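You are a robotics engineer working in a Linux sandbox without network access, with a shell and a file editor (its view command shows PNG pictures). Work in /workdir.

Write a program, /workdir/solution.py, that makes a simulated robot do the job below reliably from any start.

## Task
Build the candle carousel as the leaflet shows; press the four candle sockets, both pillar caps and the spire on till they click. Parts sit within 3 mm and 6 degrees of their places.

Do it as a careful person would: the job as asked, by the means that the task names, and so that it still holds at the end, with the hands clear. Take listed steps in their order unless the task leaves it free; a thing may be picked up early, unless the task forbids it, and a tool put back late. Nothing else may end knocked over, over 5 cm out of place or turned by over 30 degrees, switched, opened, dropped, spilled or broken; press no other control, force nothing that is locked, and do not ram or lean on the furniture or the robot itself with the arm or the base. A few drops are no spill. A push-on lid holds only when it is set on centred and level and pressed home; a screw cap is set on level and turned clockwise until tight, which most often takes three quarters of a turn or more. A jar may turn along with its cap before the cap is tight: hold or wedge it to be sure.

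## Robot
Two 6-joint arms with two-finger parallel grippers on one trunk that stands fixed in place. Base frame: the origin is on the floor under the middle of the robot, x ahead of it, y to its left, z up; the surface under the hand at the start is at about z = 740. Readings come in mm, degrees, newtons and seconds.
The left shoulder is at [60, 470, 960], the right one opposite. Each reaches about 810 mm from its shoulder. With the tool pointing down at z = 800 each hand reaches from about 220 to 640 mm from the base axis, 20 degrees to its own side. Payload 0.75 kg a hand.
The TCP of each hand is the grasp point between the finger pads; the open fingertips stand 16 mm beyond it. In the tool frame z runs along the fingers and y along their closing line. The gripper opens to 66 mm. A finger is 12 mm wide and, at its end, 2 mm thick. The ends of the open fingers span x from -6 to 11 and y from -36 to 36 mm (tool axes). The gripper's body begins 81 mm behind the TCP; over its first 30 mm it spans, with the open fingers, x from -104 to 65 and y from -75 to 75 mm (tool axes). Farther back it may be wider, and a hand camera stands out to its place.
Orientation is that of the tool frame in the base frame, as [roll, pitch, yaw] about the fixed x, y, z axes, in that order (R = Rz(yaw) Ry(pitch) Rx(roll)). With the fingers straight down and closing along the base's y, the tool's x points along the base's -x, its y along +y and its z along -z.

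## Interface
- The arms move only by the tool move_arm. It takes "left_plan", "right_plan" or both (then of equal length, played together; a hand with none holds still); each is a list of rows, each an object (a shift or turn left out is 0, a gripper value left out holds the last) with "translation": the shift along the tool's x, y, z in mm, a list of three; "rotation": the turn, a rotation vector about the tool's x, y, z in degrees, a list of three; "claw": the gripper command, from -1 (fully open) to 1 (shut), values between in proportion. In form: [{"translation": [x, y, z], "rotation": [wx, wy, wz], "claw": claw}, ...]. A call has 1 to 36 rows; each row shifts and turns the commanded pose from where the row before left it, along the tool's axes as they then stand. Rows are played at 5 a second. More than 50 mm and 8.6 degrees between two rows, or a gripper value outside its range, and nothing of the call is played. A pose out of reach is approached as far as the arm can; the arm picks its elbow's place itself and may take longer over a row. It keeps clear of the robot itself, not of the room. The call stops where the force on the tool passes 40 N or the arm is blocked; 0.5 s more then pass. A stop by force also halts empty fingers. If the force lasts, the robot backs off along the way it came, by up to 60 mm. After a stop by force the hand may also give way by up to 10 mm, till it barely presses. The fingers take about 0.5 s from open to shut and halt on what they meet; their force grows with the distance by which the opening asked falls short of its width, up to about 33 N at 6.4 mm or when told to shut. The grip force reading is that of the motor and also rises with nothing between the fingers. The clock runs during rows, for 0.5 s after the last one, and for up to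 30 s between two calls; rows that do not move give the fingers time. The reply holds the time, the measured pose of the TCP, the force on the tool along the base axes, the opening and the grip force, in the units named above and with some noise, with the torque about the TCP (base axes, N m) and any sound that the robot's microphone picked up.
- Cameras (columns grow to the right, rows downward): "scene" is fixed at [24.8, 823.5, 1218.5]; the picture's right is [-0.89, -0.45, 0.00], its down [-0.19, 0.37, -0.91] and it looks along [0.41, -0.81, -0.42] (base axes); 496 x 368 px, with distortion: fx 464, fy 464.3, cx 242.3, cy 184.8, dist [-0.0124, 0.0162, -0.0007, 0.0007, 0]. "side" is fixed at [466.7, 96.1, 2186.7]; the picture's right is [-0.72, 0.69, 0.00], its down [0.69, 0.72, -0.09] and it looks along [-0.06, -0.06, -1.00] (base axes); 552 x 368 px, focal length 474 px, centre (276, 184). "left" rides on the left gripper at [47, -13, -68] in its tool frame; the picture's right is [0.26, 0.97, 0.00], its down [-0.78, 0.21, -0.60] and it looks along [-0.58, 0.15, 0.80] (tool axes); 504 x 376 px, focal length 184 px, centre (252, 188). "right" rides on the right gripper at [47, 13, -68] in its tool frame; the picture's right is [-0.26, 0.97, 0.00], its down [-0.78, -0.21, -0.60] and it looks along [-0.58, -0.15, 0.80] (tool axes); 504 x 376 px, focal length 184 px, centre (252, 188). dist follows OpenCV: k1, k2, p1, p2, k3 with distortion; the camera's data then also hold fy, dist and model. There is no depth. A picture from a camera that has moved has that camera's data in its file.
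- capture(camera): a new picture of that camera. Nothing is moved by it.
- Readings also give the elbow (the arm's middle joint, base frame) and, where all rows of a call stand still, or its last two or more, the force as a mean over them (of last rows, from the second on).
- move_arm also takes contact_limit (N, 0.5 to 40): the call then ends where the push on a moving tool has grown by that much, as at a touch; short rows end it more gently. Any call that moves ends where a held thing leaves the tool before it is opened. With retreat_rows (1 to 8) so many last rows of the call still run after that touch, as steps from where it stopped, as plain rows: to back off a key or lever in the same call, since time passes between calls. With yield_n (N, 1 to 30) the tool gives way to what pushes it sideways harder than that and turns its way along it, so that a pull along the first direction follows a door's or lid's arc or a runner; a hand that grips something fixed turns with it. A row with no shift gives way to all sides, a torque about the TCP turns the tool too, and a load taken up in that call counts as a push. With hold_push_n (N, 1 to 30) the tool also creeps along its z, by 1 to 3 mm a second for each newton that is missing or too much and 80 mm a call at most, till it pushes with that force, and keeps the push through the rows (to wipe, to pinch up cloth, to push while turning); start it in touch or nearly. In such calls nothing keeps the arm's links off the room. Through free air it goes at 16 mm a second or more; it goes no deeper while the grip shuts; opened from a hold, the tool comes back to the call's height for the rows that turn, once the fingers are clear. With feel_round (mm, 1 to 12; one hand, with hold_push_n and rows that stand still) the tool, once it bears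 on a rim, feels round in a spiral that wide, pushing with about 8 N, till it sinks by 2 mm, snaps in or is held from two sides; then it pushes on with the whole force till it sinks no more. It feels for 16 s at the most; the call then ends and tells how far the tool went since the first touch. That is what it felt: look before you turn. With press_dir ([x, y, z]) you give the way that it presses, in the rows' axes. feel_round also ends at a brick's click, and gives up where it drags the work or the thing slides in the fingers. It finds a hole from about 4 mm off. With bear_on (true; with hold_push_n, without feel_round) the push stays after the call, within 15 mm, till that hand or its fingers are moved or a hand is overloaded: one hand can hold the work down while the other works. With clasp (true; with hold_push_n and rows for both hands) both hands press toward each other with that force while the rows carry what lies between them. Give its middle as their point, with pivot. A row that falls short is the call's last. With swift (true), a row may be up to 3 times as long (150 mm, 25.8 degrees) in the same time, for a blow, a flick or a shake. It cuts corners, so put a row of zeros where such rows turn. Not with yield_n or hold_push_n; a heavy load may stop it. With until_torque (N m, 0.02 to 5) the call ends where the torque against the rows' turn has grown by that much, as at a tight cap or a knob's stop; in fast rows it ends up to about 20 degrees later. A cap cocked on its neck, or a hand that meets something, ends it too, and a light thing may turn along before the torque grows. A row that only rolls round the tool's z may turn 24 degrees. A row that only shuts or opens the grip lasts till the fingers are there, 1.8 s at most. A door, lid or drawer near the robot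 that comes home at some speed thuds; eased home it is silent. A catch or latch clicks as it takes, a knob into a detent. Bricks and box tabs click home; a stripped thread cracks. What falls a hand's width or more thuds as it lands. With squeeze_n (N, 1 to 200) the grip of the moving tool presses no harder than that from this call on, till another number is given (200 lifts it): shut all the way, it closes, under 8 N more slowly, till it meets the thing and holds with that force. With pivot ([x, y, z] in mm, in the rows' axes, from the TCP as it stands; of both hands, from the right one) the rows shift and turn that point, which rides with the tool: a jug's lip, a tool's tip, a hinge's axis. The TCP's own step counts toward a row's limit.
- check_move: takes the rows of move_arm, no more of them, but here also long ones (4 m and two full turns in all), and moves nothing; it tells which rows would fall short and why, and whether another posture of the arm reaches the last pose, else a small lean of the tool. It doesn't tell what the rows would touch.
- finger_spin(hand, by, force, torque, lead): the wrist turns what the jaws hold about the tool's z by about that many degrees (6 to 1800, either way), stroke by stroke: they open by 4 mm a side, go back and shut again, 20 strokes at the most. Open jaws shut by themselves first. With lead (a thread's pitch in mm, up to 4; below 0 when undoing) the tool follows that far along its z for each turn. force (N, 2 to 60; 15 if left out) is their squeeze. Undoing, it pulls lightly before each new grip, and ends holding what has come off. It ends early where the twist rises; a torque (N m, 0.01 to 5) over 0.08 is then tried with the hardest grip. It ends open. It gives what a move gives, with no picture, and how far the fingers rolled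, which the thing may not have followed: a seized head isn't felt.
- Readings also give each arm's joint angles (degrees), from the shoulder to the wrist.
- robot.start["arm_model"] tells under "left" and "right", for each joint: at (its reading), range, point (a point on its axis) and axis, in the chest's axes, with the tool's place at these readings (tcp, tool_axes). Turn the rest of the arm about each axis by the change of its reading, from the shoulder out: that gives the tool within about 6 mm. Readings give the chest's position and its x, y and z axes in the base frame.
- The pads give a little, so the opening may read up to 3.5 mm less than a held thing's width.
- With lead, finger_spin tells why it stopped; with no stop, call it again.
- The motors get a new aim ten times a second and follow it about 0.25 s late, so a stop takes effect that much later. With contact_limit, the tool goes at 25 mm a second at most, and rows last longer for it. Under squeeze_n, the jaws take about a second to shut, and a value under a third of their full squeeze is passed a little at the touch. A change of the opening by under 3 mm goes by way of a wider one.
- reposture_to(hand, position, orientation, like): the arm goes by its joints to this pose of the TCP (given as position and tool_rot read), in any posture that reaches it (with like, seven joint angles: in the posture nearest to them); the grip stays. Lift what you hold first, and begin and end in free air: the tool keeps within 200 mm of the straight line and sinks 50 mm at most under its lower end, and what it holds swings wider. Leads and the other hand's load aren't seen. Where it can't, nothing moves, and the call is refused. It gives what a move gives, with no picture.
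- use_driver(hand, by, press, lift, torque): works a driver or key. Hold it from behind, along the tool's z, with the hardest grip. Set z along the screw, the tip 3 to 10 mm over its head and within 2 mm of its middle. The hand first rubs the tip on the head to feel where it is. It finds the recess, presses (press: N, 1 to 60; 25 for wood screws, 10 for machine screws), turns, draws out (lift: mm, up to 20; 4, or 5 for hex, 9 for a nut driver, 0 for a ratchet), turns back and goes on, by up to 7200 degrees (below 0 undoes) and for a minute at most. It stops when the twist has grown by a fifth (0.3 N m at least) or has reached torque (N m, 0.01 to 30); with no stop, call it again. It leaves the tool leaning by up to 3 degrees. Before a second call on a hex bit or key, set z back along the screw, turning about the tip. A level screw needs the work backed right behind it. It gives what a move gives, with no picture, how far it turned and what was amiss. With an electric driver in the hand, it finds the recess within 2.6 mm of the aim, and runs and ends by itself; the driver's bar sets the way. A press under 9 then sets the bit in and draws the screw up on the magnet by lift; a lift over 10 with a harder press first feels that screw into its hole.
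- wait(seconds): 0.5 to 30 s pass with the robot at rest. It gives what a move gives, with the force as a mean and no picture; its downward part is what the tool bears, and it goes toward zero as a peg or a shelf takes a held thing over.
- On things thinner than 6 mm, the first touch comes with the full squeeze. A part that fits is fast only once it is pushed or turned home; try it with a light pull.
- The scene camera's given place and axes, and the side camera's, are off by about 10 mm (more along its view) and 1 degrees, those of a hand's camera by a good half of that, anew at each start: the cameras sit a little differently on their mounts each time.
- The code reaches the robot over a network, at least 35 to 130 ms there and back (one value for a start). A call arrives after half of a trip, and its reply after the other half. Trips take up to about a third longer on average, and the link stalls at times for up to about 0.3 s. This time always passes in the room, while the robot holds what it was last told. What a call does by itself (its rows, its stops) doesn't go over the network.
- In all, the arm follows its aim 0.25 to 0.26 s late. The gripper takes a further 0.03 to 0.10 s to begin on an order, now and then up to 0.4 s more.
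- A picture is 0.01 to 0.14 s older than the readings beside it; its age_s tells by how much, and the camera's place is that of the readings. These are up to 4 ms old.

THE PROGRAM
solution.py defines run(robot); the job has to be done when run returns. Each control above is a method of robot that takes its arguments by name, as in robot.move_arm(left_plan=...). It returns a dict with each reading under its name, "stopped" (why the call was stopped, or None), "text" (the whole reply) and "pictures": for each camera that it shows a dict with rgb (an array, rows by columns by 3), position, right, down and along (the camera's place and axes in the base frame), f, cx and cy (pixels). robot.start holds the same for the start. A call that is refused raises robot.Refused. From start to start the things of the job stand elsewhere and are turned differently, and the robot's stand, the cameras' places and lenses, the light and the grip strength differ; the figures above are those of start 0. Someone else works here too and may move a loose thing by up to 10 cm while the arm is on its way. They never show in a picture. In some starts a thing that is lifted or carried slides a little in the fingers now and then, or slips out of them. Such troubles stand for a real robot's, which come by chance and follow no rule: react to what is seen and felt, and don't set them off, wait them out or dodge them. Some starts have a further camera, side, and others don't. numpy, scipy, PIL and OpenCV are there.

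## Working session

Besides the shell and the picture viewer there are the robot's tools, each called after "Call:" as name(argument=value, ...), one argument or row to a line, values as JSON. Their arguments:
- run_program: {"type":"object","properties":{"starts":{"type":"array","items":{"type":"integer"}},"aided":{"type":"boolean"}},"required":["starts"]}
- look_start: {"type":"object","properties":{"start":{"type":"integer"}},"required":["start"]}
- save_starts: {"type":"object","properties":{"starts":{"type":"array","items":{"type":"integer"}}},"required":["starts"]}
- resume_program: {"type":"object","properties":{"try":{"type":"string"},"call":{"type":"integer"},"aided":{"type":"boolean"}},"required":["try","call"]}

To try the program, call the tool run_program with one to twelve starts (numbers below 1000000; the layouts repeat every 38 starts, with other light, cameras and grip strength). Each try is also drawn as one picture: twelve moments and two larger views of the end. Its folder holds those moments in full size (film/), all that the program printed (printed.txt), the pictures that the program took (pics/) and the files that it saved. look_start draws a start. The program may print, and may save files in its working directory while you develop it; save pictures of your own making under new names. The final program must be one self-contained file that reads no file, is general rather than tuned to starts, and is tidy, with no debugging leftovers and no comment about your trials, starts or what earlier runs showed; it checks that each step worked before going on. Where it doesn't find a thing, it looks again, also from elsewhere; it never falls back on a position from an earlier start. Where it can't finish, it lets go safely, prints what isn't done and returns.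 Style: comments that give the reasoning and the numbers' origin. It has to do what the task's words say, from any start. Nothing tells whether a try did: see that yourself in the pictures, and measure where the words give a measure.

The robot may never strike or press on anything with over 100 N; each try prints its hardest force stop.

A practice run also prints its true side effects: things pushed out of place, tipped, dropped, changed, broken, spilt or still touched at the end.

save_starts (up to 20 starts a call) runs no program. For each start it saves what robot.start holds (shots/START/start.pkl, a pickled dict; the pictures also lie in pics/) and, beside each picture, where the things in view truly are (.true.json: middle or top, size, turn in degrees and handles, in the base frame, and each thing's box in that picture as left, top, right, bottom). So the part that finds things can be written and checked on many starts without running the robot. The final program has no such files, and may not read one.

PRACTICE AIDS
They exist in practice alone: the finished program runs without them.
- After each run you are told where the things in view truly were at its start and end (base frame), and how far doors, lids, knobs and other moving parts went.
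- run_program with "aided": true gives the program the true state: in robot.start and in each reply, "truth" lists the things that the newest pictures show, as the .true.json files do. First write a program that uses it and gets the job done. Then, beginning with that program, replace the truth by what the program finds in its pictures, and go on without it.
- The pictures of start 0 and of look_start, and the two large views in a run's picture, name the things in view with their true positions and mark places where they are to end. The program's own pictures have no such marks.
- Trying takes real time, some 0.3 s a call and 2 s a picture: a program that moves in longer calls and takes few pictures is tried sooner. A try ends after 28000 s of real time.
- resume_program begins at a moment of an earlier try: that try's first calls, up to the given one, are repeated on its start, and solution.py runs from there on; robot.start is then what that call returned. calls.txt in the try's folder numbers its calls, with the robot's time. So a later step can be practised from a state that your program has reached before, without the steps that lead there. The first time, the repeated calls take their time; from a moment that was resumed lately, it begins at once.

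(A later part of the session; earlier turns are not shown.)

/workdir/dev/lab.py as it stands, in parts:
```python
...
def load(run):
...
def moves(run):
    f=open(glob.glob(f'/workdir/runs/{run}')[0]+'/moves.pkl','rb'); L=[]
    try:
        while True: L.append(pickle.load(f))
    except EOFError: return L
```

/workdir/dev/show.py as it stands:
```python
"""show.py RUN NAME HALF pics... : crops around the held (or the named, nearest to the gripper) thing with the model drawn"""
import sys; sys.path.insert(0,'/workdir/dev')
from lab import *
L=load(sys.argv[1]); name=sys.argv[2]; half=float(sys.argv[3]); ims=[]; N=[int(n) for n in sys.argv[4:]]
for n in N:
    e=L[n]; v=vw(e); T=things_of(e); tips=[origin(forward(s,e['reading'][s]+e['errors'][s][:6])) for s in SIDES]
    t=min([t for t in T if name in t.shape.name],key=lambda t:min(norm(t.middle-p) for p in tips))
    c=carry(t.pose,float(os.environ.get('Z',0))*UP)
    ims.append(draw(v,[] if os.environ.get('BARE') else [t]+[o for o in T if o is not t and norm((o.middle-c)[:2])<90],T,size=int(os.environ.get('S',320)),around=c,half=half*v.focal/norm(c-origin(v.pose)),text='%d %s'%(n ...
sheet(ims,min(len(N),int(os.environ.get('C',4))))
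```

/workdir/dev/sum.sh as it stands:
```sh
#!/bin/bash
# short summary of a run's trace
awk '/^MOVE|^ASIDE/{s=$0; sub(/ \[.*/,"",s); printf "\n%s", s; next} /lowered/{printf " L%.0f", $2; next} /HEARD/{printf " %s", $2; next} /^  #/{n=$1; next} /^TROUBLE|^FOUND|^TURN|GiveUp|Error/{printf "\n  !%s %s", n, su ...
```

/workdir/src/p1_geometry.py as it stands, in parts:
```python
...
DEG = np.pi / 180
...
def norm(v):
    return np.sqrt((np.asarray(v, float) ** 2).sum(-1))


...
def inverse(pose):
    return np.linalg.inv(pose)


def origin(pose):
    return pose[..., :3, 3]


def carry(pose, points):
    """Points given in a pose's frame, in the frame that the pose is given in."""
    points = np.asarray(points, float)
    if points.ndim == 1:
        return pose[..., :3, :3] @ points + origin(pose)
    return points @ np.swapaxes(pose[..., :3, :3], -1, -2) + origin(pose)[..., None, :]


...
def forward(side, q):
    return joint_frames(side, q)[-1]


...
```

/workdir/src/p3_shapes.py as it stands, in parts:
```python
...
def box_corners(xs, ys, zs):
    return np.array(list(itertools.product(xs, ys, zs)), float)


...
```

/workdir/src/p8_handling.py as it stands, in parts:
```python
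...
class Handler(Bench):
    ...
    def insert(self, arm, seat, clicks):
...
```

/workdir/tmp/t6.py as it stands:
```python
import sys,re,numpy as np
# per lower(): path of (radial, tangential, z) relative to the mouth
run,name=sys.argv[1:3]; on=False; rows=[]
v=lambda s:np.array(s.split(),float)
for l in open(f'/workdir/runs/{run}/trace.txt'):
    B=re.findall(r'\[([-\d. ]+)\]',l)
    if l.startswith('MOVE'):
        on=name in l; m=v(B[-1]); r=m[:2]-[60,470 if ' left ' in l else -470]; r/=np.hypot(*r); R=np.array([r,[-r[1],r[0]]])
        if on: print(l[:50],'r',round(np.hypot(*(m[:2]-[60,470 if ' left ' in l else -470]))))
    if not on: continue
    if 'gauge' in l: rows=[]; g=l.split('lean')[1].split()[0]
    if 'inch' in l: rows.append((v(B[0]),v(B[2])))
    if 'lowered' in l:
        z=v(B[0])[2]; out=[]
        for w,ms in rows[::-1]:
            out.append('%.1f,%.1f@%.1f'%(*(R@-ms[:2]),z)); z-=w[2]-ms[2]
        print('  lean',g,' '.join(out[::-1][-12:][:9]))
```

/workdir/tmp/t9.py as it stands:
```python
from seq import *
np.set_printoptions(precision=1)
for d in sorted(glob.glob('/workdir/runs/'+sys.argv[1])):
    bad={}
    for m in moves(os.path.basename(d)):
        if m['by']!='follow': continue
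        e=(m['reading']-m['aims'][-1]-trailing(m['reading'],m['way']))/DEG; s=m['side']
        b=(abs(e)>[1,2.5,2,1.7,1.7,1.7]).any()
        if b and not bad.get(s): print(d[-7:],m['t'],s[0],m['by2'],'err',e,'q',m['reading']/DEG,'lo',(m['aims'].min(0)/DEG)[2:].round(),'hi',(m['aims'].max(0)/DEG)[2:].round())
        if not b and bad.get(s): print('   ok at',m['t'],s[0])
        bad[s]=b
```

```bash
cd /workdir; for n in socket cap fan spire; do for r in 014_start12 014_start7 014_start3; do python tmp/t6.py $r $n; done; done 2>&1 | cut -c1-190 | head -90
```

```text
MOVE candle socket left cost 2.84 grasp 3 [332.5 1 r 663
  lean 0.52 0.6,-0.4@3.2 0.6,-0.1@6.4 1.2,-0.0@6.5 -0.6,0.3@1.5 -1.0,1.1@2.0 1.2,-1.0@1.1 1.4,-0.6@-1.9 1.5,-0.6@-2.4 1.9,-0.6@-4.9
MOVE candle socket left cost 1.95 grasp 1 [331.2 2 r 593
  lean 0.20 -0.8,0.1@7.0 0.1,-0.1@7.3 -0.1,-0.1@2.5 -0.3,-0.3@0.6 0.3,0.0@-0.6 0.3,-0.3@-2.3 0.4,-0.1@-3.1 0.4,-0.1@-3.8
MOVE candle socket left cost 2.17 grasp 1 [330.5 3 r 584
  lean 0.46 -1.9,3.1@6.1 0.4,2.3@7.7 0.8,-1.4@7.6 -1.0,-1.8@5.6 -0.5,-0.2@6.1 -0.3,0.9@1.0 0.3,0.1@-0.0 2.1,0.0@-0.3 2.4,-0.0@-0.5
  lean 1.08 -0.6,-0.5@7.5 0.4,0.0@7.6 0.6,1.1@4.1 0.1,1.0@1.1 1.1,0.7@0.9 1.5,0.7@0.9
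  lean 0.86 -0.4,-1.5@7.4 -0.3,0.3@7.3 0.5,-0.3@4.0 1.3,-0.6@1.5 2.8,-0.6@1.2 3.2,-0.7@1.3
  lean 0.20 -0.8,2.0@5.9 1.1,1.1@7.4 1.0,-1.0@7.3 -0.0,-1.1@7.0 -0.1,0.4@7.0 1.3,0.3@4.2 -0.4,-1.2@0.2 -0.6,-1.1@-0.2 0.6,-1.4@-0.9
MOVE candle socket left cost 1.81 grasp 0 [329.4 3 r 504
  lean 0.86 -0.2,-1.0@6.2 -0.4,0.1@6.0 0.3,0.2@3.5 0.7,0.3@-0.3 0.7,0.1@-2.1 1.0,0.4@-2.6 0.9,0.3@-3.8 1.1,0.2@-4.7
MOVE candle socket left cost 3.14 grasp 3 [399.8 3 r 673
  lean 0.94 0.5,-0.5@2.7 -0.6,0.3@0.0 -0.1,0.2@-0.7 2.0,0.4@-3.0 2.2,0.3@-3.8
MOVE candle socket left cost 2.13 grasp 1 [428.3 4 r 611
  lean 1.16 -1.1,-0.2@3.0 0.7,-0.1@5.6 0.8,-0.2@3.9 -2.3,-0.1@-0.3 -2.9,-0.2@0.0 2.5,0.2@1.8 3.9,0.1@0.1
  lean 1.49 -2.4,-1.4@6.4 0.8,-1.4@6.7 1.4,-0.0@8.8 1.1,-0.2@7.8 0.1,-0.1@6.7 -1.1,0.2@1.2 -0.7,-0.1@-1.4 0.3,-0.1@-1.7 0.8,0.1@-3.3
MOVE candle socket left cost 1.75 grasp 1 [409.2 3 r 588
  lean 0.25 -1.7,-0.4@4.1 -1.8,0.6@6.6 1.0,-0.3@8.0 -1.4,-0.8@5.2 -1.7,0.4@5.3 1.3,0.3@4.0 1.4,0.1@0.2 1.6,0.2@-0.3 1.5,0.4@-1.5
MOVE candle socket left cost 1.59 grasp 1 [418.9 4 r 516
  lean 1.52 -0.0,1.3@5.8 -0.6,1.4@6.1 -0.0,-0.4@6.3 0.4,-1.7@2.8 -0.3,-1.4@-0.9 -0.2,-0.6@-2.0 0.0,-0.6@-2.4 0.6,-0.7@-3.6 1.0,-0.6@-4.5
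MOVE candle socket right cost 3.24 grasp 4 [273.5  r 600
MOVE candle socket right cost 3.28 grasp 4 [274.2  r 600
  lean 1.45 0.1,-0.5@6.6 1.3,-0.7@4.4 -0.3,-0.3@-0.5 -0.1,-0.5@-1.7 0.1,-0.6@-2.7 0.6,0.0@-3.5 0.8,0.3@-4.5
MOVE candle socket left cost 2.59 grasp 2 [276.6 2 r 623
  lean 0.97 1.5,0.1@8.0 0.2,0.6@6.3 -0.6,0.7@4.9 -0.3,-0.7@6.6 -0.0,0.5@6.9 -0.1,-0.5@2.3 0.0,-0.8@1.6 0.2,-0.4@0.1 0.6,-0.0@-0.7
MOVE candle socket left cost 2.68 grasp 1 [279.6 3 r 602
  lean 0.46 -1.2,2.0@6.2 0.2,0.2@5.7 -0.4,0.1@2.4 0.5,-0.3@-1.7 1.0,-0.5@-2.3 1.2,-0.3@-4.9 1.6,-0.1@-6.2 2.4,-0.3@-7.2 1.7,-0.3@-7.4
MOVE candle socket left cost 2.14 grasp 0 [282.7 3 r 529
  lean 0.95 -0.8,1.8@6.1 0.0,1.7@5.6 0.1,-0.2@5.1 -0.8,-0.2@1.5 -0.3,-0.3@-0.4 0.9,-0.4@-2.4 1.7,0.1@-5.9 0.8,0.1@-6.1 1.0,0.2@-6.2
MOVE pillar cap right cost 2.87 grasp 1 [463.7 -20 r 524
  lean 1.13 1.3,-0.3@5.8 1.2,-0.4@4.8 1.9,-0.4@4.4 1.4,-0.4@3.1 -0.9,0.7@-2.1 -0.6,0.6@-3.4 0.2,0.3@-5.4 -1.2,-0.1@-9.4 -0.2,-0.3@-10.0
MOVE pillar cap left cost 6.89 grasp 1 [458.4 236. r 537
  lean 0.69 -1.1,1.4@5.1 -0.7,0.7@5.9 1.5,-1.1@5.7 1.6,2.2@5.8 0.1,1.1@2.0 0.4,-0.8@-0.9 0.5,-0.8@-2.3 -0.1,-0.9@-5.8 -0.3,-0.6@-8.5
MOVE pillar cap right cost 1.66 grasp 1 [365.7 -73 r 588
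  lean 1.58 0.6,-0.7@6.5 0.4,-0.6@6.7 0.2,0.5@4.2 -0.5,0.1@5.4 0.7,-0.0@-0.4 0.8,-0.0@-0.4 0.6,-0.1@-0.4 2.8,-0.3@-0.6
  lean 1.40 0.6,-2.5@3.4 -0.4,-0.6@4.5 0.9,-0.4@8.6 -0.9,0.2@2.8 -1.1,0.3@5.1 1.2,0.3@2.3 1.2,-0.7@0.7 2.3,-0.4@0.6
  lean 0.74 -0.2,-1.1@8.0 -0.0,-1.0@8.3 0.2,0.9@6.9 0.1,-0.6@6.0 -0.1,-0.6@6.4 -1.0,0.0@0.3 -0.5,1.2@1.3 1.4,1.4@1.9
  lean 0.29 0.0,1.4@5.7 0.2,1.3@11.5 -0.0,-0.3@5.1 -0.6,-0.6@7.0 0.1,0.6@8.7 -0.2,-0.5@3.5 0.2,-0.5@1.6 0.1,0.3@1.8 1.3,-0.5@3.8
  lean 0.13 0.5,0.2@3.6 -0.1,0.2@-2.1 0.8,0.5@-2.3 0.9,-0.1@-5.2 1.0,-2.3@-6.1 1.3,-2.2@-6.1
MOVE pillar cap left cost 1.08 grasp 1 [458.2 191. r 537
  lean 1.17 -1.3,-0.8@7.8 0.1,0.1@6.7 1.3,0.4@4.7 0.1,0.4@-0.6 0.4,0.6@-2.1 0.8,-1.9@-4.1 1.0,-0.9@-6.0 1.2,1.5@-10.5 0.9,0.6@-10.4
MOVE pillar cap left cost 1.42 grasp 1 [327.2 68.1 r 568
  lean 0.69 -1.5,-0.7@8.3 0.2,-0.5@8.5 0.9,0.3@8.3 -0.6,0.7@2.7 -0.3,0.5@-0.1 0.1,0.4@-0.3 -1.1,-0.0@-4.2 -1.6,-0.4@-8.1 -0.6,0.0@-9.4
MOVE pillar cap right cost 1.66 grasp 1 [420.4 -37 r 556
  lean 0.79 -1.7,0.3@4.1 -0.1,-0.4@5.2 0.4,0.5@1.7 -0.3,-0.6@-2.2 0.2,0.7@-3.4 -0.3,-0.6@-6.8 -0.4,-0.3@-9.5 -0.6,-0.4@-11.0 0.0,0.3@-12.8
MOVE fan left cost 1.07 grasp 2 [572.8 369.8 739.4 r 586
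  lean 0.28 1.0,-0.1@4.6 -0.9,-0.2@-0.9 -0.4,-0.8@-2.8 0.0,-0.1@-2.9 0.8,-0.1@-3.0 1.4,-0.1@-3.1
  lean 0.21 -1.3,0.2@5.2 -0.1,-0.0@5.6 -0.6,-0.2@-0.7 -0.5,-0.1@-2.4 1.4,-0.0@-2.6 2.5,0.0@-2.6 3.2,-0.0@-2.6
  lean 0.62 0.3,-0.7@8.5 0.3,0.0@8.1 -0.3,0.3@5.8 0.0,0.2@7.9 0.5,0.2@5.7 -0.1,-0.1@-1.8 0.4,-0.1@-1.9 0.6,-0.1@-1.9 3.0,0.2@-2.1
  lean 0.43 -0.8,1.6@6.2 -0.1,1.5@5.1 -0.1,-0.9@5.1 -0.4,-0.9@5.1 -0.2,0.7@6.0 1.8,-0.6@4.5 -0.1,-0.4@-1.7 -0.1,-0.0@-1.6 0.2,-0.0@-1.5
  lean 0.27 -0.3,-0.3@8.8 -0.1,-0.2@6.3 0.1,-0.3@2.0 -0.3,-0.4@-2.0 0.9,0.7@-2.2 1.5,0.6@-2.3 2.3,0.5@-2.2
  lean 0.97 1.2,-0.1@-4.1 0.6,-0.1@-10.0 0.3,0.3@-15.4 0.8,0.7@-18.9 0.7,0.4@-24.1 -0.2,0.1@-29.6 0.5,0.1@-33.6 0.5,0.2@-38.0 -0.1,0.2@-41.4
MOVE fan left cost 0.90 grasp 2 [640.5 337.1 740.1 r 595
  lean 0.06 -0.4,0.3@-11.1 -1.1,0.2@-16.6 -0.8,0.0@-20.5 -0.5,0.3@-24.0 -1.4,0.1@-29.7 -0.7,0.1@-34.7 -1.4,0.3@-36.9 -1.4,0.3@-39.7 -0.7,-0.0@-41.8
MOVE fan left cost 1.74 grasp 2 [487.5 336.2 741.8 r 607
  lean 0.96 -2.4,0.2@-22.9 -1.1,0.1@-22.7 -0.4,0.3@-23.9 -0.7,0.2@-28.6 -1.0,0.2@-34.3 -2.2,0.0@-37.3 -2.1,0.0@-40.3 -2.3,0.1@-40.4 -2.4,0.2@-40.4
MOVE spire right cost 1.65 grasp 2 [545.2 -371.5 7 r 587
  lean 0.48 -0.2,-0.5@4.7 0.2,-0.2@3.0 0.2,0.5@2.8 0.3,0.1@3.6 -0.9,-0.0@-1.3 -0.4,-0.4@-1.2 0.3,0.3@-1.9 0.5,0.2@-4.1 0.0,0.0@-6.6
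MOVE spire right cost 2.32 grasp 3 [397.1 -138.8 7 r 637
  lean 0.65 -0.7,2.0@1.0 -1.3,1.6@3.6 0.1,0.1@5.4 0.6,-1.2@5.7 0.5,-0.4@3.6 -0.8,0.2@-0.7 -0.2,0.2@2.8 -0.3,0.4@-2.6 0.5,0.4@-2.8
MOVE spire right cost 2.62 grasp 3 [382.1 -257.3 7 r 619
  lean 0.13 -2.1,-0.3@5.9 -0.4,-0.3@6.4 1.0,-0.3@3.0 -0.4,-0.3@-1.9 -0.2,-0.3@-2.7 -0.4,-0.2@-5.7 -1.1,-0.1@-9.2 0.7,-0.2@-9.4 1.5,0.1@-9.5
  lean 1.50 -1.2,-1.2@2.4 -0.4,-1.1@5.5 0.5,-0.3@5.0 -0.4,0.5@3.1 -0.6,0.1@1.9 0.4,-0.2@0.8 0.7,-0.4@-0.7 0.8,-0.4@-2.8 0.4,-0.2@-6.7
  lean 1.55 -0.6,-0.4@5.3 -0.1,-0.2@5.3 0.5,-0.5@2.1 0.7,-0.1@-0.4 1.2,-0.2@-1.6 2.3,-0.2@-1.9 3.4,-0.5@-2.1
  lean 1.60 -1.6,-0.9@3.7 -0.8,-0.5@5.1 0.1,-0.0@5.6 1.2,0.2@1.5 0.3,0.4@-0.9 -0.7,0.5@-4.4 0.0,0.4@-5.9 0.6,0.8@-7.4 2.3,0.2@-7.9
  lean 0.48 0.0,0.1@7.8 0.1,-0.7@4.3 0.1,-0.4@2.0 0.0,0.0@-1.5 0.1,-0.2@-4.3 0.4,-0.0@-4.8 2.8,-0.1@-5.1 1.6,-0.1@-5.2
  lean 1.00 0.3,-1.4@3.5 -1.3,-1.1@5.0 0.1,-0.7@6.4 0.1,0.8@6.4 -0.2,0.1@5.4 0.6,-0.4@1.6 0.5,0.3@-0.9 0.7,0.6@-3.0 1.2,0.4@-4.8
  lean 0.60 -0.7,-1.1@2.7 0.2,-1.0@6.7 0.2,-0.1@4.9 0.4,0.0@4.8 1.9,1.2@2.7 2.0,0.4@0.6 2.1,0.3@-0.9 2.0,-0.1@-4.8 1.1,0.2@-6.5
  lean 1.53 -0.2,2.2@5.4 -0.3,1.9@5.6 -0.4,-0.3@5.7 -0.0,-0.3@-0.3 0.1,-0.7@-1.5 -0.5,-0.9@-3.9 0.2,-0.2@-5.6 0.2,0.5@-5.6 2.8,-0.4@-5.8
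Traceback (most recent call last):
  File "/workdir/tmp/t6.py", line 11, in <module>
    if 'gauge' in l: rows=[]; g=l.split('lean')[1].split()[0]
                                ~~~~~~~~~~~~~~~^^^
IndexError: list index out of range
```

```bash
cd /workdir; cat tmp/seq.py; grep -n "^MOVE" runs/014_start12/trace.txt | sed -n 17,21p; cat runs/014_start12/printed.txt | head -30
```

```text
import sys; sys.path.insert(0,'/workdir/dev')
from lab import *
def sequences(pattern):
  S=[]
  for d in sorted(glob.glob('/workdir/runs/'+pattern)):
    cur={}
    for m in moves(os.path.basename(d)):
        s=m['side']; m['run']=os.path.basename(d)
        if m['by']=='follow': cur[s]=[m]; S.append(cur[s])
        elif cur.get(s) and m['by']=='inch' and m['free']: cur[s].append(m)
        else: cur[s]=None
  return S
if __name__=='__main__':
  S=[s for s in sequences('014_*') if len(s)>2]; print(len(S),sum(map(len,S)))
  im=np.full((800,1200,3),255,np.uint8)
  for s in S:
    f=s[0]; q=f['reading']+f['errors'][:6]
    for m in s[1:]:
        c=trailing(q,BOTH_WAYS).mean(0)+f['reading']-f['aims'][-1]-trailing(q,f['way'])
        x=(m['before'][1]-m['aims'][-1]-c)/DEG; y=(m['reading']-m['aims'][-1]-c)/DEG
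        for j in range(6):
            cv2.circle(im,(int(200+400*(j%3)+np.clip(x[j],-2.4,2.4)*80),int(200+400*(j//3)-np.clip(y[j],-1.2,1.2)*160)),1,(255,0,0) if f['way'][j]>0 else (0,0,255),-1)
  for j in range(6):
    o=np.array([200+400*(j%3),200+400*(j//3)])
    for k in (-1,-.5,0,.5,1): cv2.line(im,(o[0]-190,int(o[1]+k*160)),(o[0]+190,int(o[1]+k*160)),(200,200,200))
    cv2.line(im,tuple(o+[-80,160]),tuple(o+[80,-160]),(0,160,0))
  cv2.imwrite('/workdir/tmp/a.png',im)
1225:MOVE cross bar right cost 2.74 grasp 1 [387.9 -357.9 739.4] [408.2 3.0 893.1] final
1363:MOVE pillar cap right cost 2.87 grasp 1 [463.7 -201.4 739.2] [395.7 -67.9 894.9] final
1408:MOVE pillar cap left cost 6.89 grasp 1 [458.4 236.3 738.2] [421.0 73.1 894.1] final
1453:MOVE fan left cost 1.07 grasp 2 [572.8 369.8 739.4] [410.1 -0.2 951.0] final
1632:MOVE spire right cost 1.65 grasp 2 [545.2 -371.5 739.0] [407.6 2.7 949.6] final
done
```

```bash
cd /workdir; n=$(grep -n "^MOVE spire" runs/014_start3/trace.txt | head -1 | cut -d: -f1); tail -n +$n runs/014_start3/trace.txt | grep -v "inch\|viewpoint\|travel" | cut -c1-170 | head -60
```

```text
MOVE spire right cost 2.62 grasp 3 [382.1 -257.3 739.1] [453.2 8.3 949.4] final
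  #224 right
   measure spire 0.51 [0.4 0.7 -0.7]
   fit spire [0.1 -0.3 0.2 -0.0 -0.0 0.0] [87.5]
  #225 right
   measure spire 0.62 [-0.2 0.7 -0.4]
   fit spire [0.2 -1.0 0.8 -0.0 -0.1 0.0] [94.5]
  shut 12.90 [0.4 0.5 0.8] moved [-3.9 -1.9 -1.0]
  #226 left
  #227 right
  #228 left
   fit base [0.6 2.5 1.0 0.1 0.1 0.5] [83.9]
   fit spire [-1.7 -1.6 1.4 0.4 -0.5 2.7] turntable [-0.3 -0.4 -0.1 0.3 0.1 -2.5] [77.6 83.1]
   gauge 0.38 off [-0.7 -0.6 16.8] lean 0.13 [np.float64(0.3)]
  lowered 9.71 of 9 [2.7 2.7 -9.7] False
  press 5 [456.4 10.0 940.3] False
  press 9 [455.5 8.4 940.1] False
  press 13 [454.4 7.6 940.0] False
  press 17 [452.8 5.6 939.9] False
  press 21 [452.5 5.5 939.8] False
TROUBLE the right arm was stopped: stopped in row 3 (right hand): the force on the tool passed its limit at 44 N (the readings are from after the stop); the commanded pos
  #229 left
  #230 right
  #231 left
   fit base [2.2 -0.8 -0.5 -0.1 0.0 -0.4] [87.2]
   fit spire [0.3 -0.2 -0.1 -0.9 -1.3 0.3] turntable [0.0 -0.6 -0.1 -0.1 -0.2 -0.3] [87.4 91.8]
   gauge 0.43 off [-1.4 2.4 12.8] lean 1.50 [np.float64(0.3)]
  lowered 9.73 of 9 [1.8 2.4 -9.7] False
  press 5 [456.2 10.1 939.1] False
  press 9 [456.6 9.3 939.3] False
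  press 13 [455.8 8.4 939.0] False
  press 17 [455.4 7.6 938.8] False
  press 21 [454.9 7.1 938.7] False
TROUBLE the right arm was stopped: stopped in row 3 (right hand): the force on the tool passed its limit at 40 N (the readings are from after the stop); the commanded pos
  #232 left
  #233 right
  #234 left
   fit base [-2.2 0.1 0.6 0.0 0.0 0.3] [76.3]
   fit spire [0.4 -0.9 0.2 -1.6 -2.8 0.3] turntable [0.7 -0.6 -0.5 0.1 0.2 5.1] [83.3 80.5]
   gauge 0.38 off [-1.2 1.5 14.7] lean 2.10 [np.float64(0.3)]
  #235 right
  #236 left
   fit base [-2.1 6.4 2.8 0.1 -0.1 1.2] [79.6]
   fit spire [-1.7 -1.3 0.8 -2.4 2.1 -1.7] turntable [-0.3 1.0 0.5 -0.0 0.1 -3.4] [67.4 45.3]
   gauge 0.39 off [3.4 -7.4 10.1] lean 5.44 [np.float64(0.4)]
  #237 right
  #238 left
   fit base [-0.0 -5.4 -3.3 -0.2 0.1 -0.5] [69.1]
   fit spire [-1.7 -0.9 0.5 -2.3 4.6 -0.1] turntable [0.7 -1.6 -0.3 0.5 -0.0 -18.6] [73.4 76.6]
   gauge 0.37 off [-1.1 8.8 18.5] lean 4.43 [np.float64(0.7)]
  #239 right
  #240 left
   fit base [-0.1 -2.2 -0.7 0.0 0.0 0.3] [75.7]
   fit spire [-1.7 -0.7 0.7 -0.6 0.0 -2.8] turntable [-0.4 0.2 -0.7 0.5 -0.1 10.1] [67.7 47.5]
   gauge 0.41 off [-0.8 4.5 14.7] lean 1.06 [np.float64(1.2)]
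  #241 right
  #242 left
   fit base [0.2 0.2 0.3 0.1 0.0 -0.6] [80.6]
   fit spire [-1.8 -1.0 0.9 -0.4 -1.2 -1.1] turntable [-0.2 0.1 -0.7 -0.2 0.6 7.2] [71.0 51.1]
   gauge 0.37 off [-2.7 -0.8 14.8] lean 1.55 [np.float64(1.2)]
```

```bash
cd /workdir; dev/sum.sh 014_start3 | tail -22 | cut -c1-170; python - <<'E'
import sys; sys.path.insert(0,'dev')
from lab import *
L=load('014_start3')
for n in (223,228,231,len(L)-1):
    print(n,[(t['name'],t['centre'],t['foot_top_z'],t['tilt']) for t in L[n]['truth'] if any(k in t['name'] for k in ('fan','turnt','bar','spire'))])
print(L[228]['truth'][0])
E
BARE=1 S=300 C=4 python dev/show.py 014_start3 spire 40 227 228 230 231
```

```text
MOVE tree left cost 3.57 grasp 4 L11 #104 [0.5 -0.7 -2.3] 2.90 t 804.60  z [774.0, 826.0] tilt 0
MOVE tree right cost 4.08 grasp 4 L3 #111 [0.3 0.3 0.1] 0.38 t 864.30  z [774.0, 826.0] tilt 0
MOVE tree right cost 4.37 grasp 5 L11 #118 [-0.2 -1.0 0.4] 0.96 t 917.30  z [774.0, 826.0] tilt 0
MOVE pillar right cost 5.06 grasp 13 L12 #127 [0.8 -1.1 0.3] 0.21 t 984.00  z [745.0, 893.0] tilt 0
MOVE pillar right cost 0.68 grasp 2 L-1 L10 #140 [-0.1 -0.7 3.4] 0.11 t 1060.70  z [745.0, 893.0] tilt 0
MOVE candle right cost 3.98 grasp 4 L16 #147 [0.1 -0.3 -0.3] 1.15 t 1129.30  z [761.0, 834.0] tilt 2
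MOVE candle left cost 5.80 grasp 4 L4 L16 #160 [0.5 -0.2 -0.0] 0.16 t 1218.20  z [761.0, 835.0] tilt 1
MOVE candle left cost 2.17 grasp 1 L16 #173 [-0.6 0.4 -0.5] 0.98 t 1301.20  z [761.0, 834.0] tilt 0
MOVE candle left cost 1.75 grasp 0 L17 #180 [-0.4 -0.6 -0.3] 0.66 t 1361.20  z [761.0, 834.0] tilt 0
MOVE cross bar right cost 2.93 grasp 2
  !#182 TROUBLE the right arm was stopped: stopped in row 7 (right hand): the force on the tool passed its limit at 44 N (the readings are
MOVE cross bar right cost 2.93 grasp 2 L35 L25 #202 [0.7 -0.0 -0.1] 3.16 t 1489.70  z [875.0, 885.0] tilt 0
MOVE pillar cap left cost 1.42 grasp 1 snap L11 #209 [-2.0 2.3 1.8] 0.72 t 1551.90 
MOVE pillar cap right cost 1.66 grasp 1 snap L13 #216 [0.9 0.5 -0.8] 1.14 t 1610.20 
MOVE fan left cost 1.74 grasp 2 L41 #223 [0.8 -0.7 -0.8] 0.24 t 1683.80  z [908.0, 940.0] tilt 0
MOVE spire right cost 2.62 grasp 3 L10
  !#228 TROUBLE the right arm was stopped: stopped in row 3 (right hand): the force on the tool passed its limit at 44 N (the readings are L10
  !#231 TROUBLE the right arm was stopped: stopped in row 3 (right hand): the force on the tool passed its limit at 40 N (the readings are L2 L8 L5 L5
  !#260 TROUBLE the spire does not go in t 1930.40 L7 L6
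  !#277 TROUBLE the base is not where it was t 2007.10
  !#288 TROUBLE the base is not where it was t 2047.50
  !#288 <run_path>.GiveUp: the base is not where it was
223 [('turntable', [461.0, 4.0, 852.0], [757.0, 948.0], 0), ('cross bar', [444.0, -67.0, 880.0], [875.0, 885.0], 0), ('carousel fan', [461.0, 4.0, 924.0], [908.0, 940.0], 0)]
228 [('turntable', [461.0, 4.0, 852.0], [757.0, 948.0], 0), ('cross bar', [444.0, -67.0, 880.0], [875.0, 885.0], 0), ('carousel fan', [461.0, 4.0, 924.0], [908.0, 940.0], 0)]
231 [('turntable', [461.0, 4.0, 852.0], [757.0, 948.0], 0), ('cross bar', [444.0, -67.0, 880.0], [875.0, 885.0], 0), ('carousel fan', [461.0, 4.0, 924.0], [908.0, 940.0], 0)]
288 [('turntable', [462.0, 3.0, 852.0], [757.0, 948.0], 0), ('cross bar', [445.0, -66.0, 880.0], [875.0, 885.0], 0), ('carousel fan', [462.0, 3.0, 924.0], [908.0, 940.0], 0)]
{'name': 'carousel base', 'centre': [461.0, 3.0, 749.0], 'size': [200.0, 200.0, 18.0], 'yaw': -103.0, 'tilt': 0, 'foot_top_z': [740.0, 758.0]}
```

View /workdir/tmp/a.png

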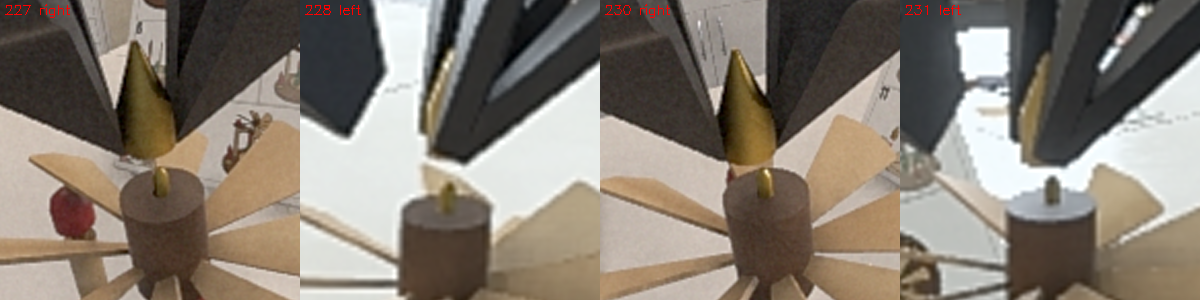

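```bash
cd /workdir; python - <<'E'
import sys; sys.path.insert(0,'dev')
from lab import *
for r in ('014_start3','014_start7','014_start12'):
    L=load(r); print(r); last=None
    for n,e in enumerate(L):
        s=[(t['name'][-6:],t['foot_top_z'][1],t['tilt']) for t in e['truth'] if any(k in t['name'] for k in ('socket','candle')) and t['tilt']>0 and t['foot_top_z'][0]<763 and t['foot_top_z'][1] in (776,777,778,834,835,836)]
        if s!=last and (n%10==0 or n==len(L)-1): print('  ',n,s); last=s
    out={}
    for n,e in enumerate(L):
        for side,g in e['grip'].items():
            if g and e['h']==side:
                name=e['things'][g[0]][0]; tips=carry(inverse(g[1]),box_corners((-1,7),(0,),(16,)))
                out.setdefault(name,[]).append(round(tips[:,2].min(),1))
    for k in ('spire','pillar cap','candle socket','cross bar'): print('  tip height',k,*out[k][:22])
E
```

```text
014_start3
   0 []
   150 [('candle', 834.0, 2)]
   160 [('candle', 835.0, 1), ('candle', 834.0, 1)]
   230 [('candle', 834.0, 1)]
  tip height spire 2.4 0.4 1.3 0.6 1.2 1.5 1.9 1.8 1.4 2.6 3.0 3.0 2.5 1.7 0.5 1.2 1.1 1.3 1.1 1.2 1.0 1.1
  tip height pillar cap 4.0 2.9
  tip height candle socket 13.2 13.1 14.3 13.7 13.9 14.4
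  tip height cross bar 2.1 1.6 1.3 1.2 1.0 1.0 0.9
014_start7
   0 []
   90 [('socket', 778.0, 3)]
   170 [('socket', 777.0, 2)]
   180 [('candle', 835.0, 2), ('socket', 777.0, 2)]
   190 [('candle', 834.0, 1), ('candle', 835.0, 2), ('socket', 777.0, 2)]
   210 [('candle', 835.0, 2), ('candle', 834.0, 1), ('candle', 835.0, 2), ('socket', 777.0, 2)]
   220 [('candle', 834.0, 1), ('candle', 834.0, 1), ('candle', 835.0, 2), ('socket', 777.0, 1)]
   270 [('candle', 834.0, 1), ('candle', 835.0, 2), ('socket', 777.0, 1)]
  tip height spire 3.5 3.6 2.8 2.8
  tip height pillar cap 4.6 4.2 4.1 3.9 4.0 3.7 3.5 3.5 3.1 4.8 4.5
  tip height candle socket 13.5 16.0 16.1 15.8 14.0 14.4 15.4 15.2 14.8 14.2 13.8 14.2
  tip height cross bar 2.8 3.1 3.1 3.1 3.0
014_start12
   0 []
   90 [('socket', 777.0, 2)]
   180 [('socket', 778.0, 3)]
   190 [('candle', 834.0, 1), ('socket', 778.0, 3)]
   200 [('candle', 834.0, 1), ('candle', 834.0, 1), ('socket', 778.0, 3)]
   220 [('candle', 834.0, 1), ('candle', 834.0, 1), ('candle', 834.0, 1), ('socket', 777.0, 1)]
   250 [('candle', 834.0, 1), ('candle', 834.0, 1), ('candle', 834.0, 1), ('socket', 776.0, 1)]
   290 [('candle', 834.0, 1), ('candle', 834.0, 1), ('socket', 776.0, 1)]
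  tip height spire 4.5 4.0
  tip height pillar cap 3.1 2.2
  tip height candle socket 14.2 13.1 14.1 12.0 14.2 14.3 14.0 13.9 13.7 13.8 17.0 17.1 14.7 12.6 12.7
  tip height cross bar 3.9 3.9 4.4 4.5 4.2 4.6 4.2 4.2 4.0 4.0 3.9
```

```bash
cd /workdir; for r in 014_start12 014_start7 014_start3 014_start0 014_start5; do echo $r; grep "^  shut" runs/$r/trace.txt | sed 's/.*moved//' | tr '\n' ' '; echo; done; grep -h "press\|HEARD\|lowered" runs/014_start12/trace.txt | head -36 | cut -c1-80
```

```text
014_start12
 [-0.2 0.5 0.4]  [1.3 0.1 -0.2]  [-1.0 0.3 -0.1]  [1.8 -0.1 -0.2]  [0.4 0.1 -0.2]  [0.8 0.9 0.1]  [0.8 1.3 0.3]  [-0.1 0.7 -0.7]  [0.2 0.2 -0.7]  [-0.6 -0.6 -1.3]  [0.1 1.1 0.1]  [-1.5 0.9 -1.5]  [-0.6 -0.8 -1.4]  [-0.6 0.1 -1.0]  [-0.2 0.7 -1.2]  [0.1 0.1 -0.9]  [0.8 0.4 1.1]  [-0.2 -0.5 -0.6]  [-0.7 -0.2 -1.5]  [0.6 -1.1 -2.1]  [0.5 0.6 1.1] 
014_start7
 [0.3 -0.1 0.9]  [-0.0 -0.7 0.2]  [0.3 0.5 -0.9]  [0.3 0.4 -0.3]  [-0.5 0.7 -0.3]  [-0.2 -0.0 0.4]  [-0.4 0.4 -0.4]  [2.1 -0.5 0.8]  [1.5 0.6 1.9]  [1.2 0.1 -0.3]  [0.2 0.8 1.0]  [-0.8 0.2 -0.1]  [-0.6 0.9 -0.1]  [0.2 1.2 0.4]  [0.7 0.4 0.9]  [0.2 -0.4 -1.1]  [0.1 0.4 -0.6]  [1.6 -0.4 -0.1]  [-0.3 -0.5 -0.2]  [1.4 -0.3 0.4]  [0.8 1.2 0.8]  [1.3 -0.3 1.0]  [0.3 0.6 0.1]  [0.4 -0.4 0.1] 
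014_start3
 [-0.2 -0.5 -1.6]  [0.1 0.7 -0.7]  [0.7 -0.3 0.4]  [-1.1 1.2 -0.4]  [-0.3 1.8 -0.6]  [1.5 0.2 -1.4]  [0.2 0.8 0.4]  [0.1 -1.1 0.2]  [-0.8 -1.1 -0.5]  [0.8 0.6 -0.0]  [-1.3 -0.6 -2.2]  [1.2 -0.1 0.6]  [0.1 0.5 0.9]  [0.3 -0.2 0.5]  [0.4 0.6 -0.3]  [-0.4 -0.3 -0.1]  [-1.1 -0.5 -0.3]  [0.8 -1.9 0.2]  [-1.0 -1.0 -0.8]  [1.5 -0.9 1.5]  [-3.9 -1.9 -1.0] 
014_start0
 [0.6 0.5 -0.5]  [0.6 -0.8 0.2] 
014_start5
 [0.4 0.0 -1.3]  [-0.3 -0.7 0.5]  [1.2 0.8 -0.5] 
  lowered 5.66 of 5 [1.9 -1.2 -5.7] False
  lowered 6.56 of 5 [1.4 -3.6 -6.6] False
  lowered 4.90 of 8 [0.7 -1.9 -4.9] False
  HEARD snap
  press 5 [452.3 -66.2 750.7] True
  lowered 3.85 of 8 [0.2 -0.4 -3.8] False
  HEARD snap
  press 5 [474.8 46.2 749.8] True
  lowered 0.54 of 8 [1.1 -2.1 -0.5] False
  lowered -0.91 of 8 [1.4 -1.0 0.9] False
  lowered -1.32 of 8 [0.9 -3.1 1.3] False
  lowered 2.09 of 8 [-0.6 -1.5 -2.1] False
  press 5 [342.4 -44.6 752.2] False
  HEARD snap
  press 9 [342.1 -43.6 749.7] True
  lowered 4.74 of 8 [0.8 -0.8 -4.7] False
  HEARD snap
  press 5 [364.0 68.4 750.5] True
  lowered 10.17 of 14 [0.5 0.8 -10.2] False
  lowered -0.77 of 15 [2.2 3.2 0.8] False
  lowered 9.67 of 15 [4.6 5.4 -9.7] False
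  lowered 1.15 of 6 [4.2 -1.8 -1.2] False
  lowered 2.45 of 6 [4.8 -0.3 -2.4] False
  lowered 8.64 of 6 [5.9 -0.5 -8.6] False
  lowered 9.28 of 6 [-3.1 5.6 -9.3] False
  lowered 7.22 of 6 [2.9 1.4 -7.2] False
  lowered 13.88 of 14 [4.3 2.4 -13.9] False
  lowered -1.88 of 14 [3.6 4.4 1.9] False
  lowered 12.73 of 14 [3.1 3.8 -12.7] False
  lowered 17.37 of 15 [1.2 -0.6 -17.4] False
  lowered 16.28 of 15 [0.1 3.2 -16.3] False
  lowered 2.02 of 15 [2.0 -1.3 -2.0] False
  lowered 15.26 of 15 [4.4 -2.2 -15.3] False
  lowered 0.60 of 15 [1.9 -1.9 -0.6] False
  lowered 15.66 of 15 [1.8 -1.1 -15.7] False
  lowered 16.50 of 15 [1.4 -0.1 -16.5] False
```

```bash
cd /workdir/tmp; python t9.py '014_*' | cut -c1-210; head -5 ../runs/014_start20/calls.txt; wc -l ../runs/014_start20/calls.txt; cat ../dev/e4.py | head -30
```

```text
_start0 182.4 l draw_base err [ 1.1 -0.4 -0.2  0.7 -0.4 -0.1] q [-51.6  48.5  70.9   1.   48.7  -4.4] lo [60. -1. 49. -5.] hi [71.  1. 54. -0.]
   ok at 187.0 l
_start0 376.8 r travel err [ 4.  -1.4 -3.6  2.9  5.3 -1.8] q [ 92.1  43.   83.  -53.   79.  109.7] lo [ 60. -56.  73.  73.] hi [ 87. -23.  92. 112.]
start12 266.5 l draw_base err [ 1.5 -0.3 -0.5  0.2 -0.1  0. ] q [-53.5  46.3  77.6   3.9  32.2  -5.1] lo [51. -2. 32. -5.] hi [78.  4. 46.  9.]
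   ok at 271.4 l
start12 1292.7 l travel err [ 0.   1.2 -2.1 -0.3  0.9  0.2] q [-48.2  51.7  50.3   8.   68.  -38. ] lo [ 40.  -1.  36. -38.] hi [115.   9.  81.   8.]
   ok at 1346.5 l
start20 236.9 l draw_base err [ 1.5  0.1 -0.4  0.5  0.4  0.2] q [-50.   51.8  65.2   0.5  53.4  -2.5] lo [65. -2. 47. -3.] hi [77.  0. 53.  5.]
   ok at 241.8 l
start20 488.5 r travel err [ -2.6 -12.7  18.5  -3.6   0.1   4.6] q [ 79.3  30.4 111.9 -81.9  44.6 114.5] lo [ 92. -85.  43. -23.] hi [112.  -5.  82. 120.]
_start3 186.7 l draw_base err [ 1.4 -0.7  0.5  0.5 -0.7  0.3] q [-49.9  50.9  68.6   2.1  34.4  -2.7] lo [60. -0. 35. -3.] hi [68.  2. 38.  2.]
   ok at 191.5 l
_start3 750.0 l travel err [-0.3 -1.9 -1.1 -1.7  2.5  2.3] q [-79.4  37.1  85.6  37.8  47.8 -42.9] lo [ 85. -86.  45. -45.] hi [ 99.  40.  61. 149.]
   ok at 1165.0 l
_start3 1189.2 l rise err [ 0.1 -1.3 -2.2  1.1  2.5 -2.2] q [-31.3  61.4  33.3 -37.   75.7  81.8] lo [ 35. -39.  72.  84.] hi [ 35. -38.  74.  85.]
_start5 221.3 l draw_base err [ 1.6 -1.   0.7  0.7 -0.  -0. ] q [-52.1  51.1  67.7   7.8  35.2 -20.5] lo [ 59.  -1.  35. -21.] hi [67.  7. 37. -1.]
   ok at 226.5 l
_start5 410.5 l line_up err [ -0.1 -11.6   8.   -0.2  -3.6   0.4] q [-57.8  64.3  19.4  -0.2  82.9  -8.5] lo [ 10.  -0.  62. -12.] hi [40.  6. 87. -9.]
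   ok at 413.1 l
_start5 426.1 l rise err [ 0.1 -3.2  5.4 -0.3 -1.8  0. ] q [-57.6  59.3  16.8  -0.7  91.1  -8.2] lo [11. -1. 91. -8.] hi [11. -1. 93. -8.]
_start7 399.2 l draw_base err [ 1.4 -0.5 -0.2  0.6  0.1 -0.2] q [-48.2  47.8  74.4   6.9  35.6 -13.2] lo [ 50.  -1.  35. -13.] hi [75.  6. 47.  4.]
   ok at 403.9 l
_start7 585.2 r travel err [ 0.1 -0.  -0.5 -1.8  0.1  1.6] q [ 43.2  36.6  90.2  57.   28.  -73.1] lo [  90.   59.   27. -106.] hi [104.  69.  45. -74.]
   ok at 636.3 r
_start7 1760.2 r travel err [ 0.3 -1.1  2.  -0.4 -1.3  0.5] q [45.6 49.5 38.6  2.1 82.1 24.9] lo [28.  2. 83.  7.] hi [37.  5. 89. 25.]
   ok at 1784.4 r
1 1.3 s reposture_to
2 2.2 s reposture_to
3 6.8 s move_arm
4 13.1 s move_arm
5 14.5 s move_arm
469 ../runs/014_start20/calls.txt

def run(robot):
    b = Builder(robot); L, R = b.arms
    b.rest(R); b.travel(L, shift([400, 40, 1000]) @ hand_attitude(-50 * DEG, 10 * DEG))
    rng = np.random.default_rng(int(abs(robot.start["left_position"][0]) * 10)); out = []
    def rows(poses):
        r = []
        for a, c in zip(poses, poses[1:]):
            s = step_between(np.eye(4), inverse(a) @ c); r.append({"translation": s[:3].tolist(), "rotation": (s[3:] / DEG).tolist()})
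        return r
    def probe(a, c, kind):
        qa, qc = backward("right", a), backward("right", c)
        if min(joint_room(qa), joint_room(qc)) < 0: return 0
        P = list(forward("right", np.linspace(R.aim, qa, 4))) + list(nudged(a, np.linspace(0, 1, 31)[1:, None] * step_between(a, c)))
        t = time.time(); r = robot.check_move(right_plan=rows(P))
        out.append(dict(kind=kind, P=P, reply={k: v for k, v in r.items() if k not in ("pictures", "truth")}, left=L.aim, dt=time.time() - t)); return 1
    n = 0
    while n < 70:
        att = hand_attitude(rng.uniform(-30, 130) * DEG, rng.uniform(-15, 60) * DEG) @ turn(0, rng.uniform(-.4, .4))
        c = origin(L.pose) + rng.uniform(-60, 60, 3); n += probe(shift(c + 300 * heading(rng.uniform(-160, -50) * DEG)) @ att, shift(c) @ att, "hand")
    b.rest(L); n = 0
    while n < 50:
        att = hand_attitude(rng.uniform(0, 150) * DEG, rng.uniform(-15, 60) * DEG) @ turn(0, rng.uniform(-.4, .4))
        c = np.array([60, rng.uniform(-200, 100), rng.uniform(780, 1050)]); n += probe(shift(c + [300, 0, 0]) @ att, shift(c) @ att, "trunk")
    pickle.dump(out, open("probes.pkl", "wb"))
```

```bash
cd /workdir; n=$(grep -n "#181 " runs/014_start3/trace.txt | head -1 | cut -d: -f1); sed -n "$((n-3)),$((n+22))p" runs/014_start3/trace.txt | cut -c1-330; python - <<'E'
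import sys; sys.path.insert(0,'dev')
from lab import *
for m in moves('014_start3'):
    if 1372<m['t']<1390 and m['side']=='right':
        print(m['t'],m['by'],m['by2'],len(m['aims']),'tcp',origin(forward('right',m['reading']+m['errors'][:6])),'aim',origin(forward('right',m['aims'][-1]+m['errors'][:6])),m['force'],m['w'],(m['reading']/DEG).round())
E
```

```text
MOVE cross bar right cost 2.93 grasp 2 [319.5 -180.1 738.6] [453.9 7.2 894.0] final
  viewpoint right 2.63 190.17 0.00
  travel right [288.6 -214.0 845.3] gap 34.88 miss [1.9 -0.5 -3.1 -0.2 0.5 -0.1] t 1366.30
  #181 right
   measure cross bar 0.70 [-0.2 2.1 0.1]
   fit cross bar [0.1 -0.1 0.6 0.1 0.1 0.1] [87.0]
  travel right [318.8 -200.8 781.1] gap 26.60 miss [0.9 -1.6 -1.1 0.1 0.6 -0.1] t 1371.30
  #182 right
   measure cross bar 0.37 [0.1 -0.0 -0.5]
   fit cross bar [1.9 -0.1 0.2 0.1 -0.2 -0.3] [55.8]
TROUBLE the right arm was stopped: stopped in row 7 (right hand): the force on the tool passed its limit at 44 N (the readings are from after the stop); the commanded pose is now the measured one t 1376.80
  travel left [380.0 470.0 1000.0] gap 29.32 miss [1.5 1.2 -20.8 -1.0 -0.7 0.3] t 1388.20
  travel right [380.0 -470.0 1000.0] gap 37.29 miss [0.3 1.6 -1.9 0.3 0.1 0.2] t 1393.50
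STATE 760 real 2114.82 cpu 45.57
MOVE cross bar right cost 2.93 grasp 2 [321.3 -178.2 738.9] [453.9 7.2 894.0] final
  viewpoint right 2.52 187.14 0.00
  travel right [317.0 -246.6 811.3] gap 45.00 miss [-1.3 -0.6 0.3 0.0 0.5 0.1] t 1398.20
  #183 right
   measure cross bar 0.27 [-13.9 4.5 -0.1]
   fit cross bar [-2.0 -0.2 0.3 -0.1 0.0 2.0] [40.4]
  travel right [304.4 -196.6 781.0] gap 26.03 miss [-0.9 -0.6 -0.0 0.0 0.2 -0.4] t 1404.80
  #184 right
   measure cross bar 0.38 [-0.1 0.3 -0.0]
   fit cross bar [0.1 -0.2 0.2 -0.1 0.0 -0.2] [38.7]
    inch right want [-1.2 -0.2 -3.2] step [-1.2 -0.3 -3.3] miss [-0.7 -0.8 -0.2]
    inch right want [-0.7 -0.8 -0.2] step [-0.2 -0.5 1.5] miss [-0.3 -0.3 0.1]
1373.7 follow grab 8 tcp [ 322.41 -198.01  768.2 ] aim [ 329.65 -197.19  766.4 ] [-5.4, -4.2, 13.5] 38.3 [ 37.  23. 127.  50.  22. -99.]
1376.8 inch settle 7 tcp [ 326.03 -195.08  769.47] aim [ 322.19 -204.51  753.71] [2.2, 0.5, -1.5] 37.6 [  36.   23.  128.   58.   20. -107.]
1382.0 follow rise 10 tcp [ 328.28 -194.6   803.18] aim [ 335.11 -189.38  815.14] [-0.1, -0.4, -3.8] 37.6 [ 36.  17. 127.  47.  24. -95.]
```

```bash
cd /workdir; python - <<'E'
import sys; sys.path.insert(0,'dev')
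from lab import *
L=load('014_start3')
for n in (180,181,182,183,184): print(n,[(t['centre'],t['yaw']) for t in L[n]['truth'] if 'bar' in t['name']])
# any table thing that jumps between pictures
for d in sorted(glob.glob('runs/01[34]_*')):
    L=load(os.path.basename(d)); last={}
    for n,e in enumerate(L):
        for t in e['truth']:
            if t['foot_top_z'][0]<741 and 'tree' not in t['name']:
                p=np.array(t['centre'])
                if t['name'] in last and norm(p-last[t['name']])>2.5: print(d[5:],n,t['name'],p-last[t['name']])
                last[t['name']]=p
E
S=300 Z=5 python dev/show.py 014_start3 bar 100 181 182 183 184; grep -h "measure\|   fit" runs/014_start*/trace.txt | awk '/measure/{s=$0; getline; n=split($0,a,"["); sub(/\]/,"",a[n]); m=split(s,b," "); print b[2], b[m-3], a[n]}' | sort -k3 -n | head -24 | tr '\n' ';'
```

```text
180 [([324.0, -181.0, 745.0], -92.0)]
181 [([324.0, -181.0, 745.0], -92.0)]
182 [([302.0, -251.0, 745.0], -92.0)]
183 [([306.0, -246.0, 745.0], -93.0)]
184 [([306.0, -246.0, 745.0], -93.0)]
013_start0 27 carousel base [-31.   0.   0.]
013_start0 35 carousel base [-2.  4.  5.]
013_start0 37 carousel base [ 3. -5.  1.]
013_start0 43 carousel base [ 5. -2.  0.]
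013_start0 49 carousel base [-3.  0.  8.]
013_start0 51 carousel base [ 3.  0. -4.]
013_start3 26 carousel base [-44. -40.   0.]
014_start0 26 carousel base [-35.   0.   0.]
014_start0 41 carousel base [-2. -2.  5.]
014_start0 44 carousel base [0. 0. 3.]
014_start0 48 carousel base [-2. -1. -9.]
014_start12 26 carousel base [-34.   0.   0.]
014_start12 33 carousel base [-105.  -11.    0.]
014_start20 29 carousel base [-16. -68.   0.]
014_start20 142 spindle bush [ 14. 211.   0.]
014_start3 27 carousel base [-32.  -5.   0.]
014_start3 182 cross bar [-22. -70.   0.]
014_start3 183 cross bar [4. 5. 0.]
014_start5 26 cross bar [  98. -358.    0.]
014_start5 28 carousel base [-87. -60.   0.]
014_start5 49 carousel base [-1. -1.  5.]
014_start5 51 carousel base [-3. -1. -5.]
014_start7 33 carousel base [-35.  -4.   0.]
014_start7 40 carousel base [-108.  -39.    0.]
the measured -13.9 4.5 -0.1;base 0.06 -1.5 -2.4 0.1;candle 0.19 -1.3 2.3 0.3;the measured 0.3 -0.8 -1.0;the now 0.4 0.7 0.1;base 0.04 0.8 -0.5 0.0;spire 0.28 36.1;cross 0.38 38.7;pillar 0.21 42.7;cross 0.37 55.8;candle 0.43 60.9;candle 0.32 61.6;candle 0.48 63.6;candle 0.44 64.1;bush 0.26 69.6;tree 0.57 69.8;the measured 71.5;candle 0.41 71.7;candle 0.48 72.9;bush 0.37 73.1;candle 0.45 73.3;tree 0.59 73.3;candle 0.47 73.9;candle 0.26 74.2;
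```

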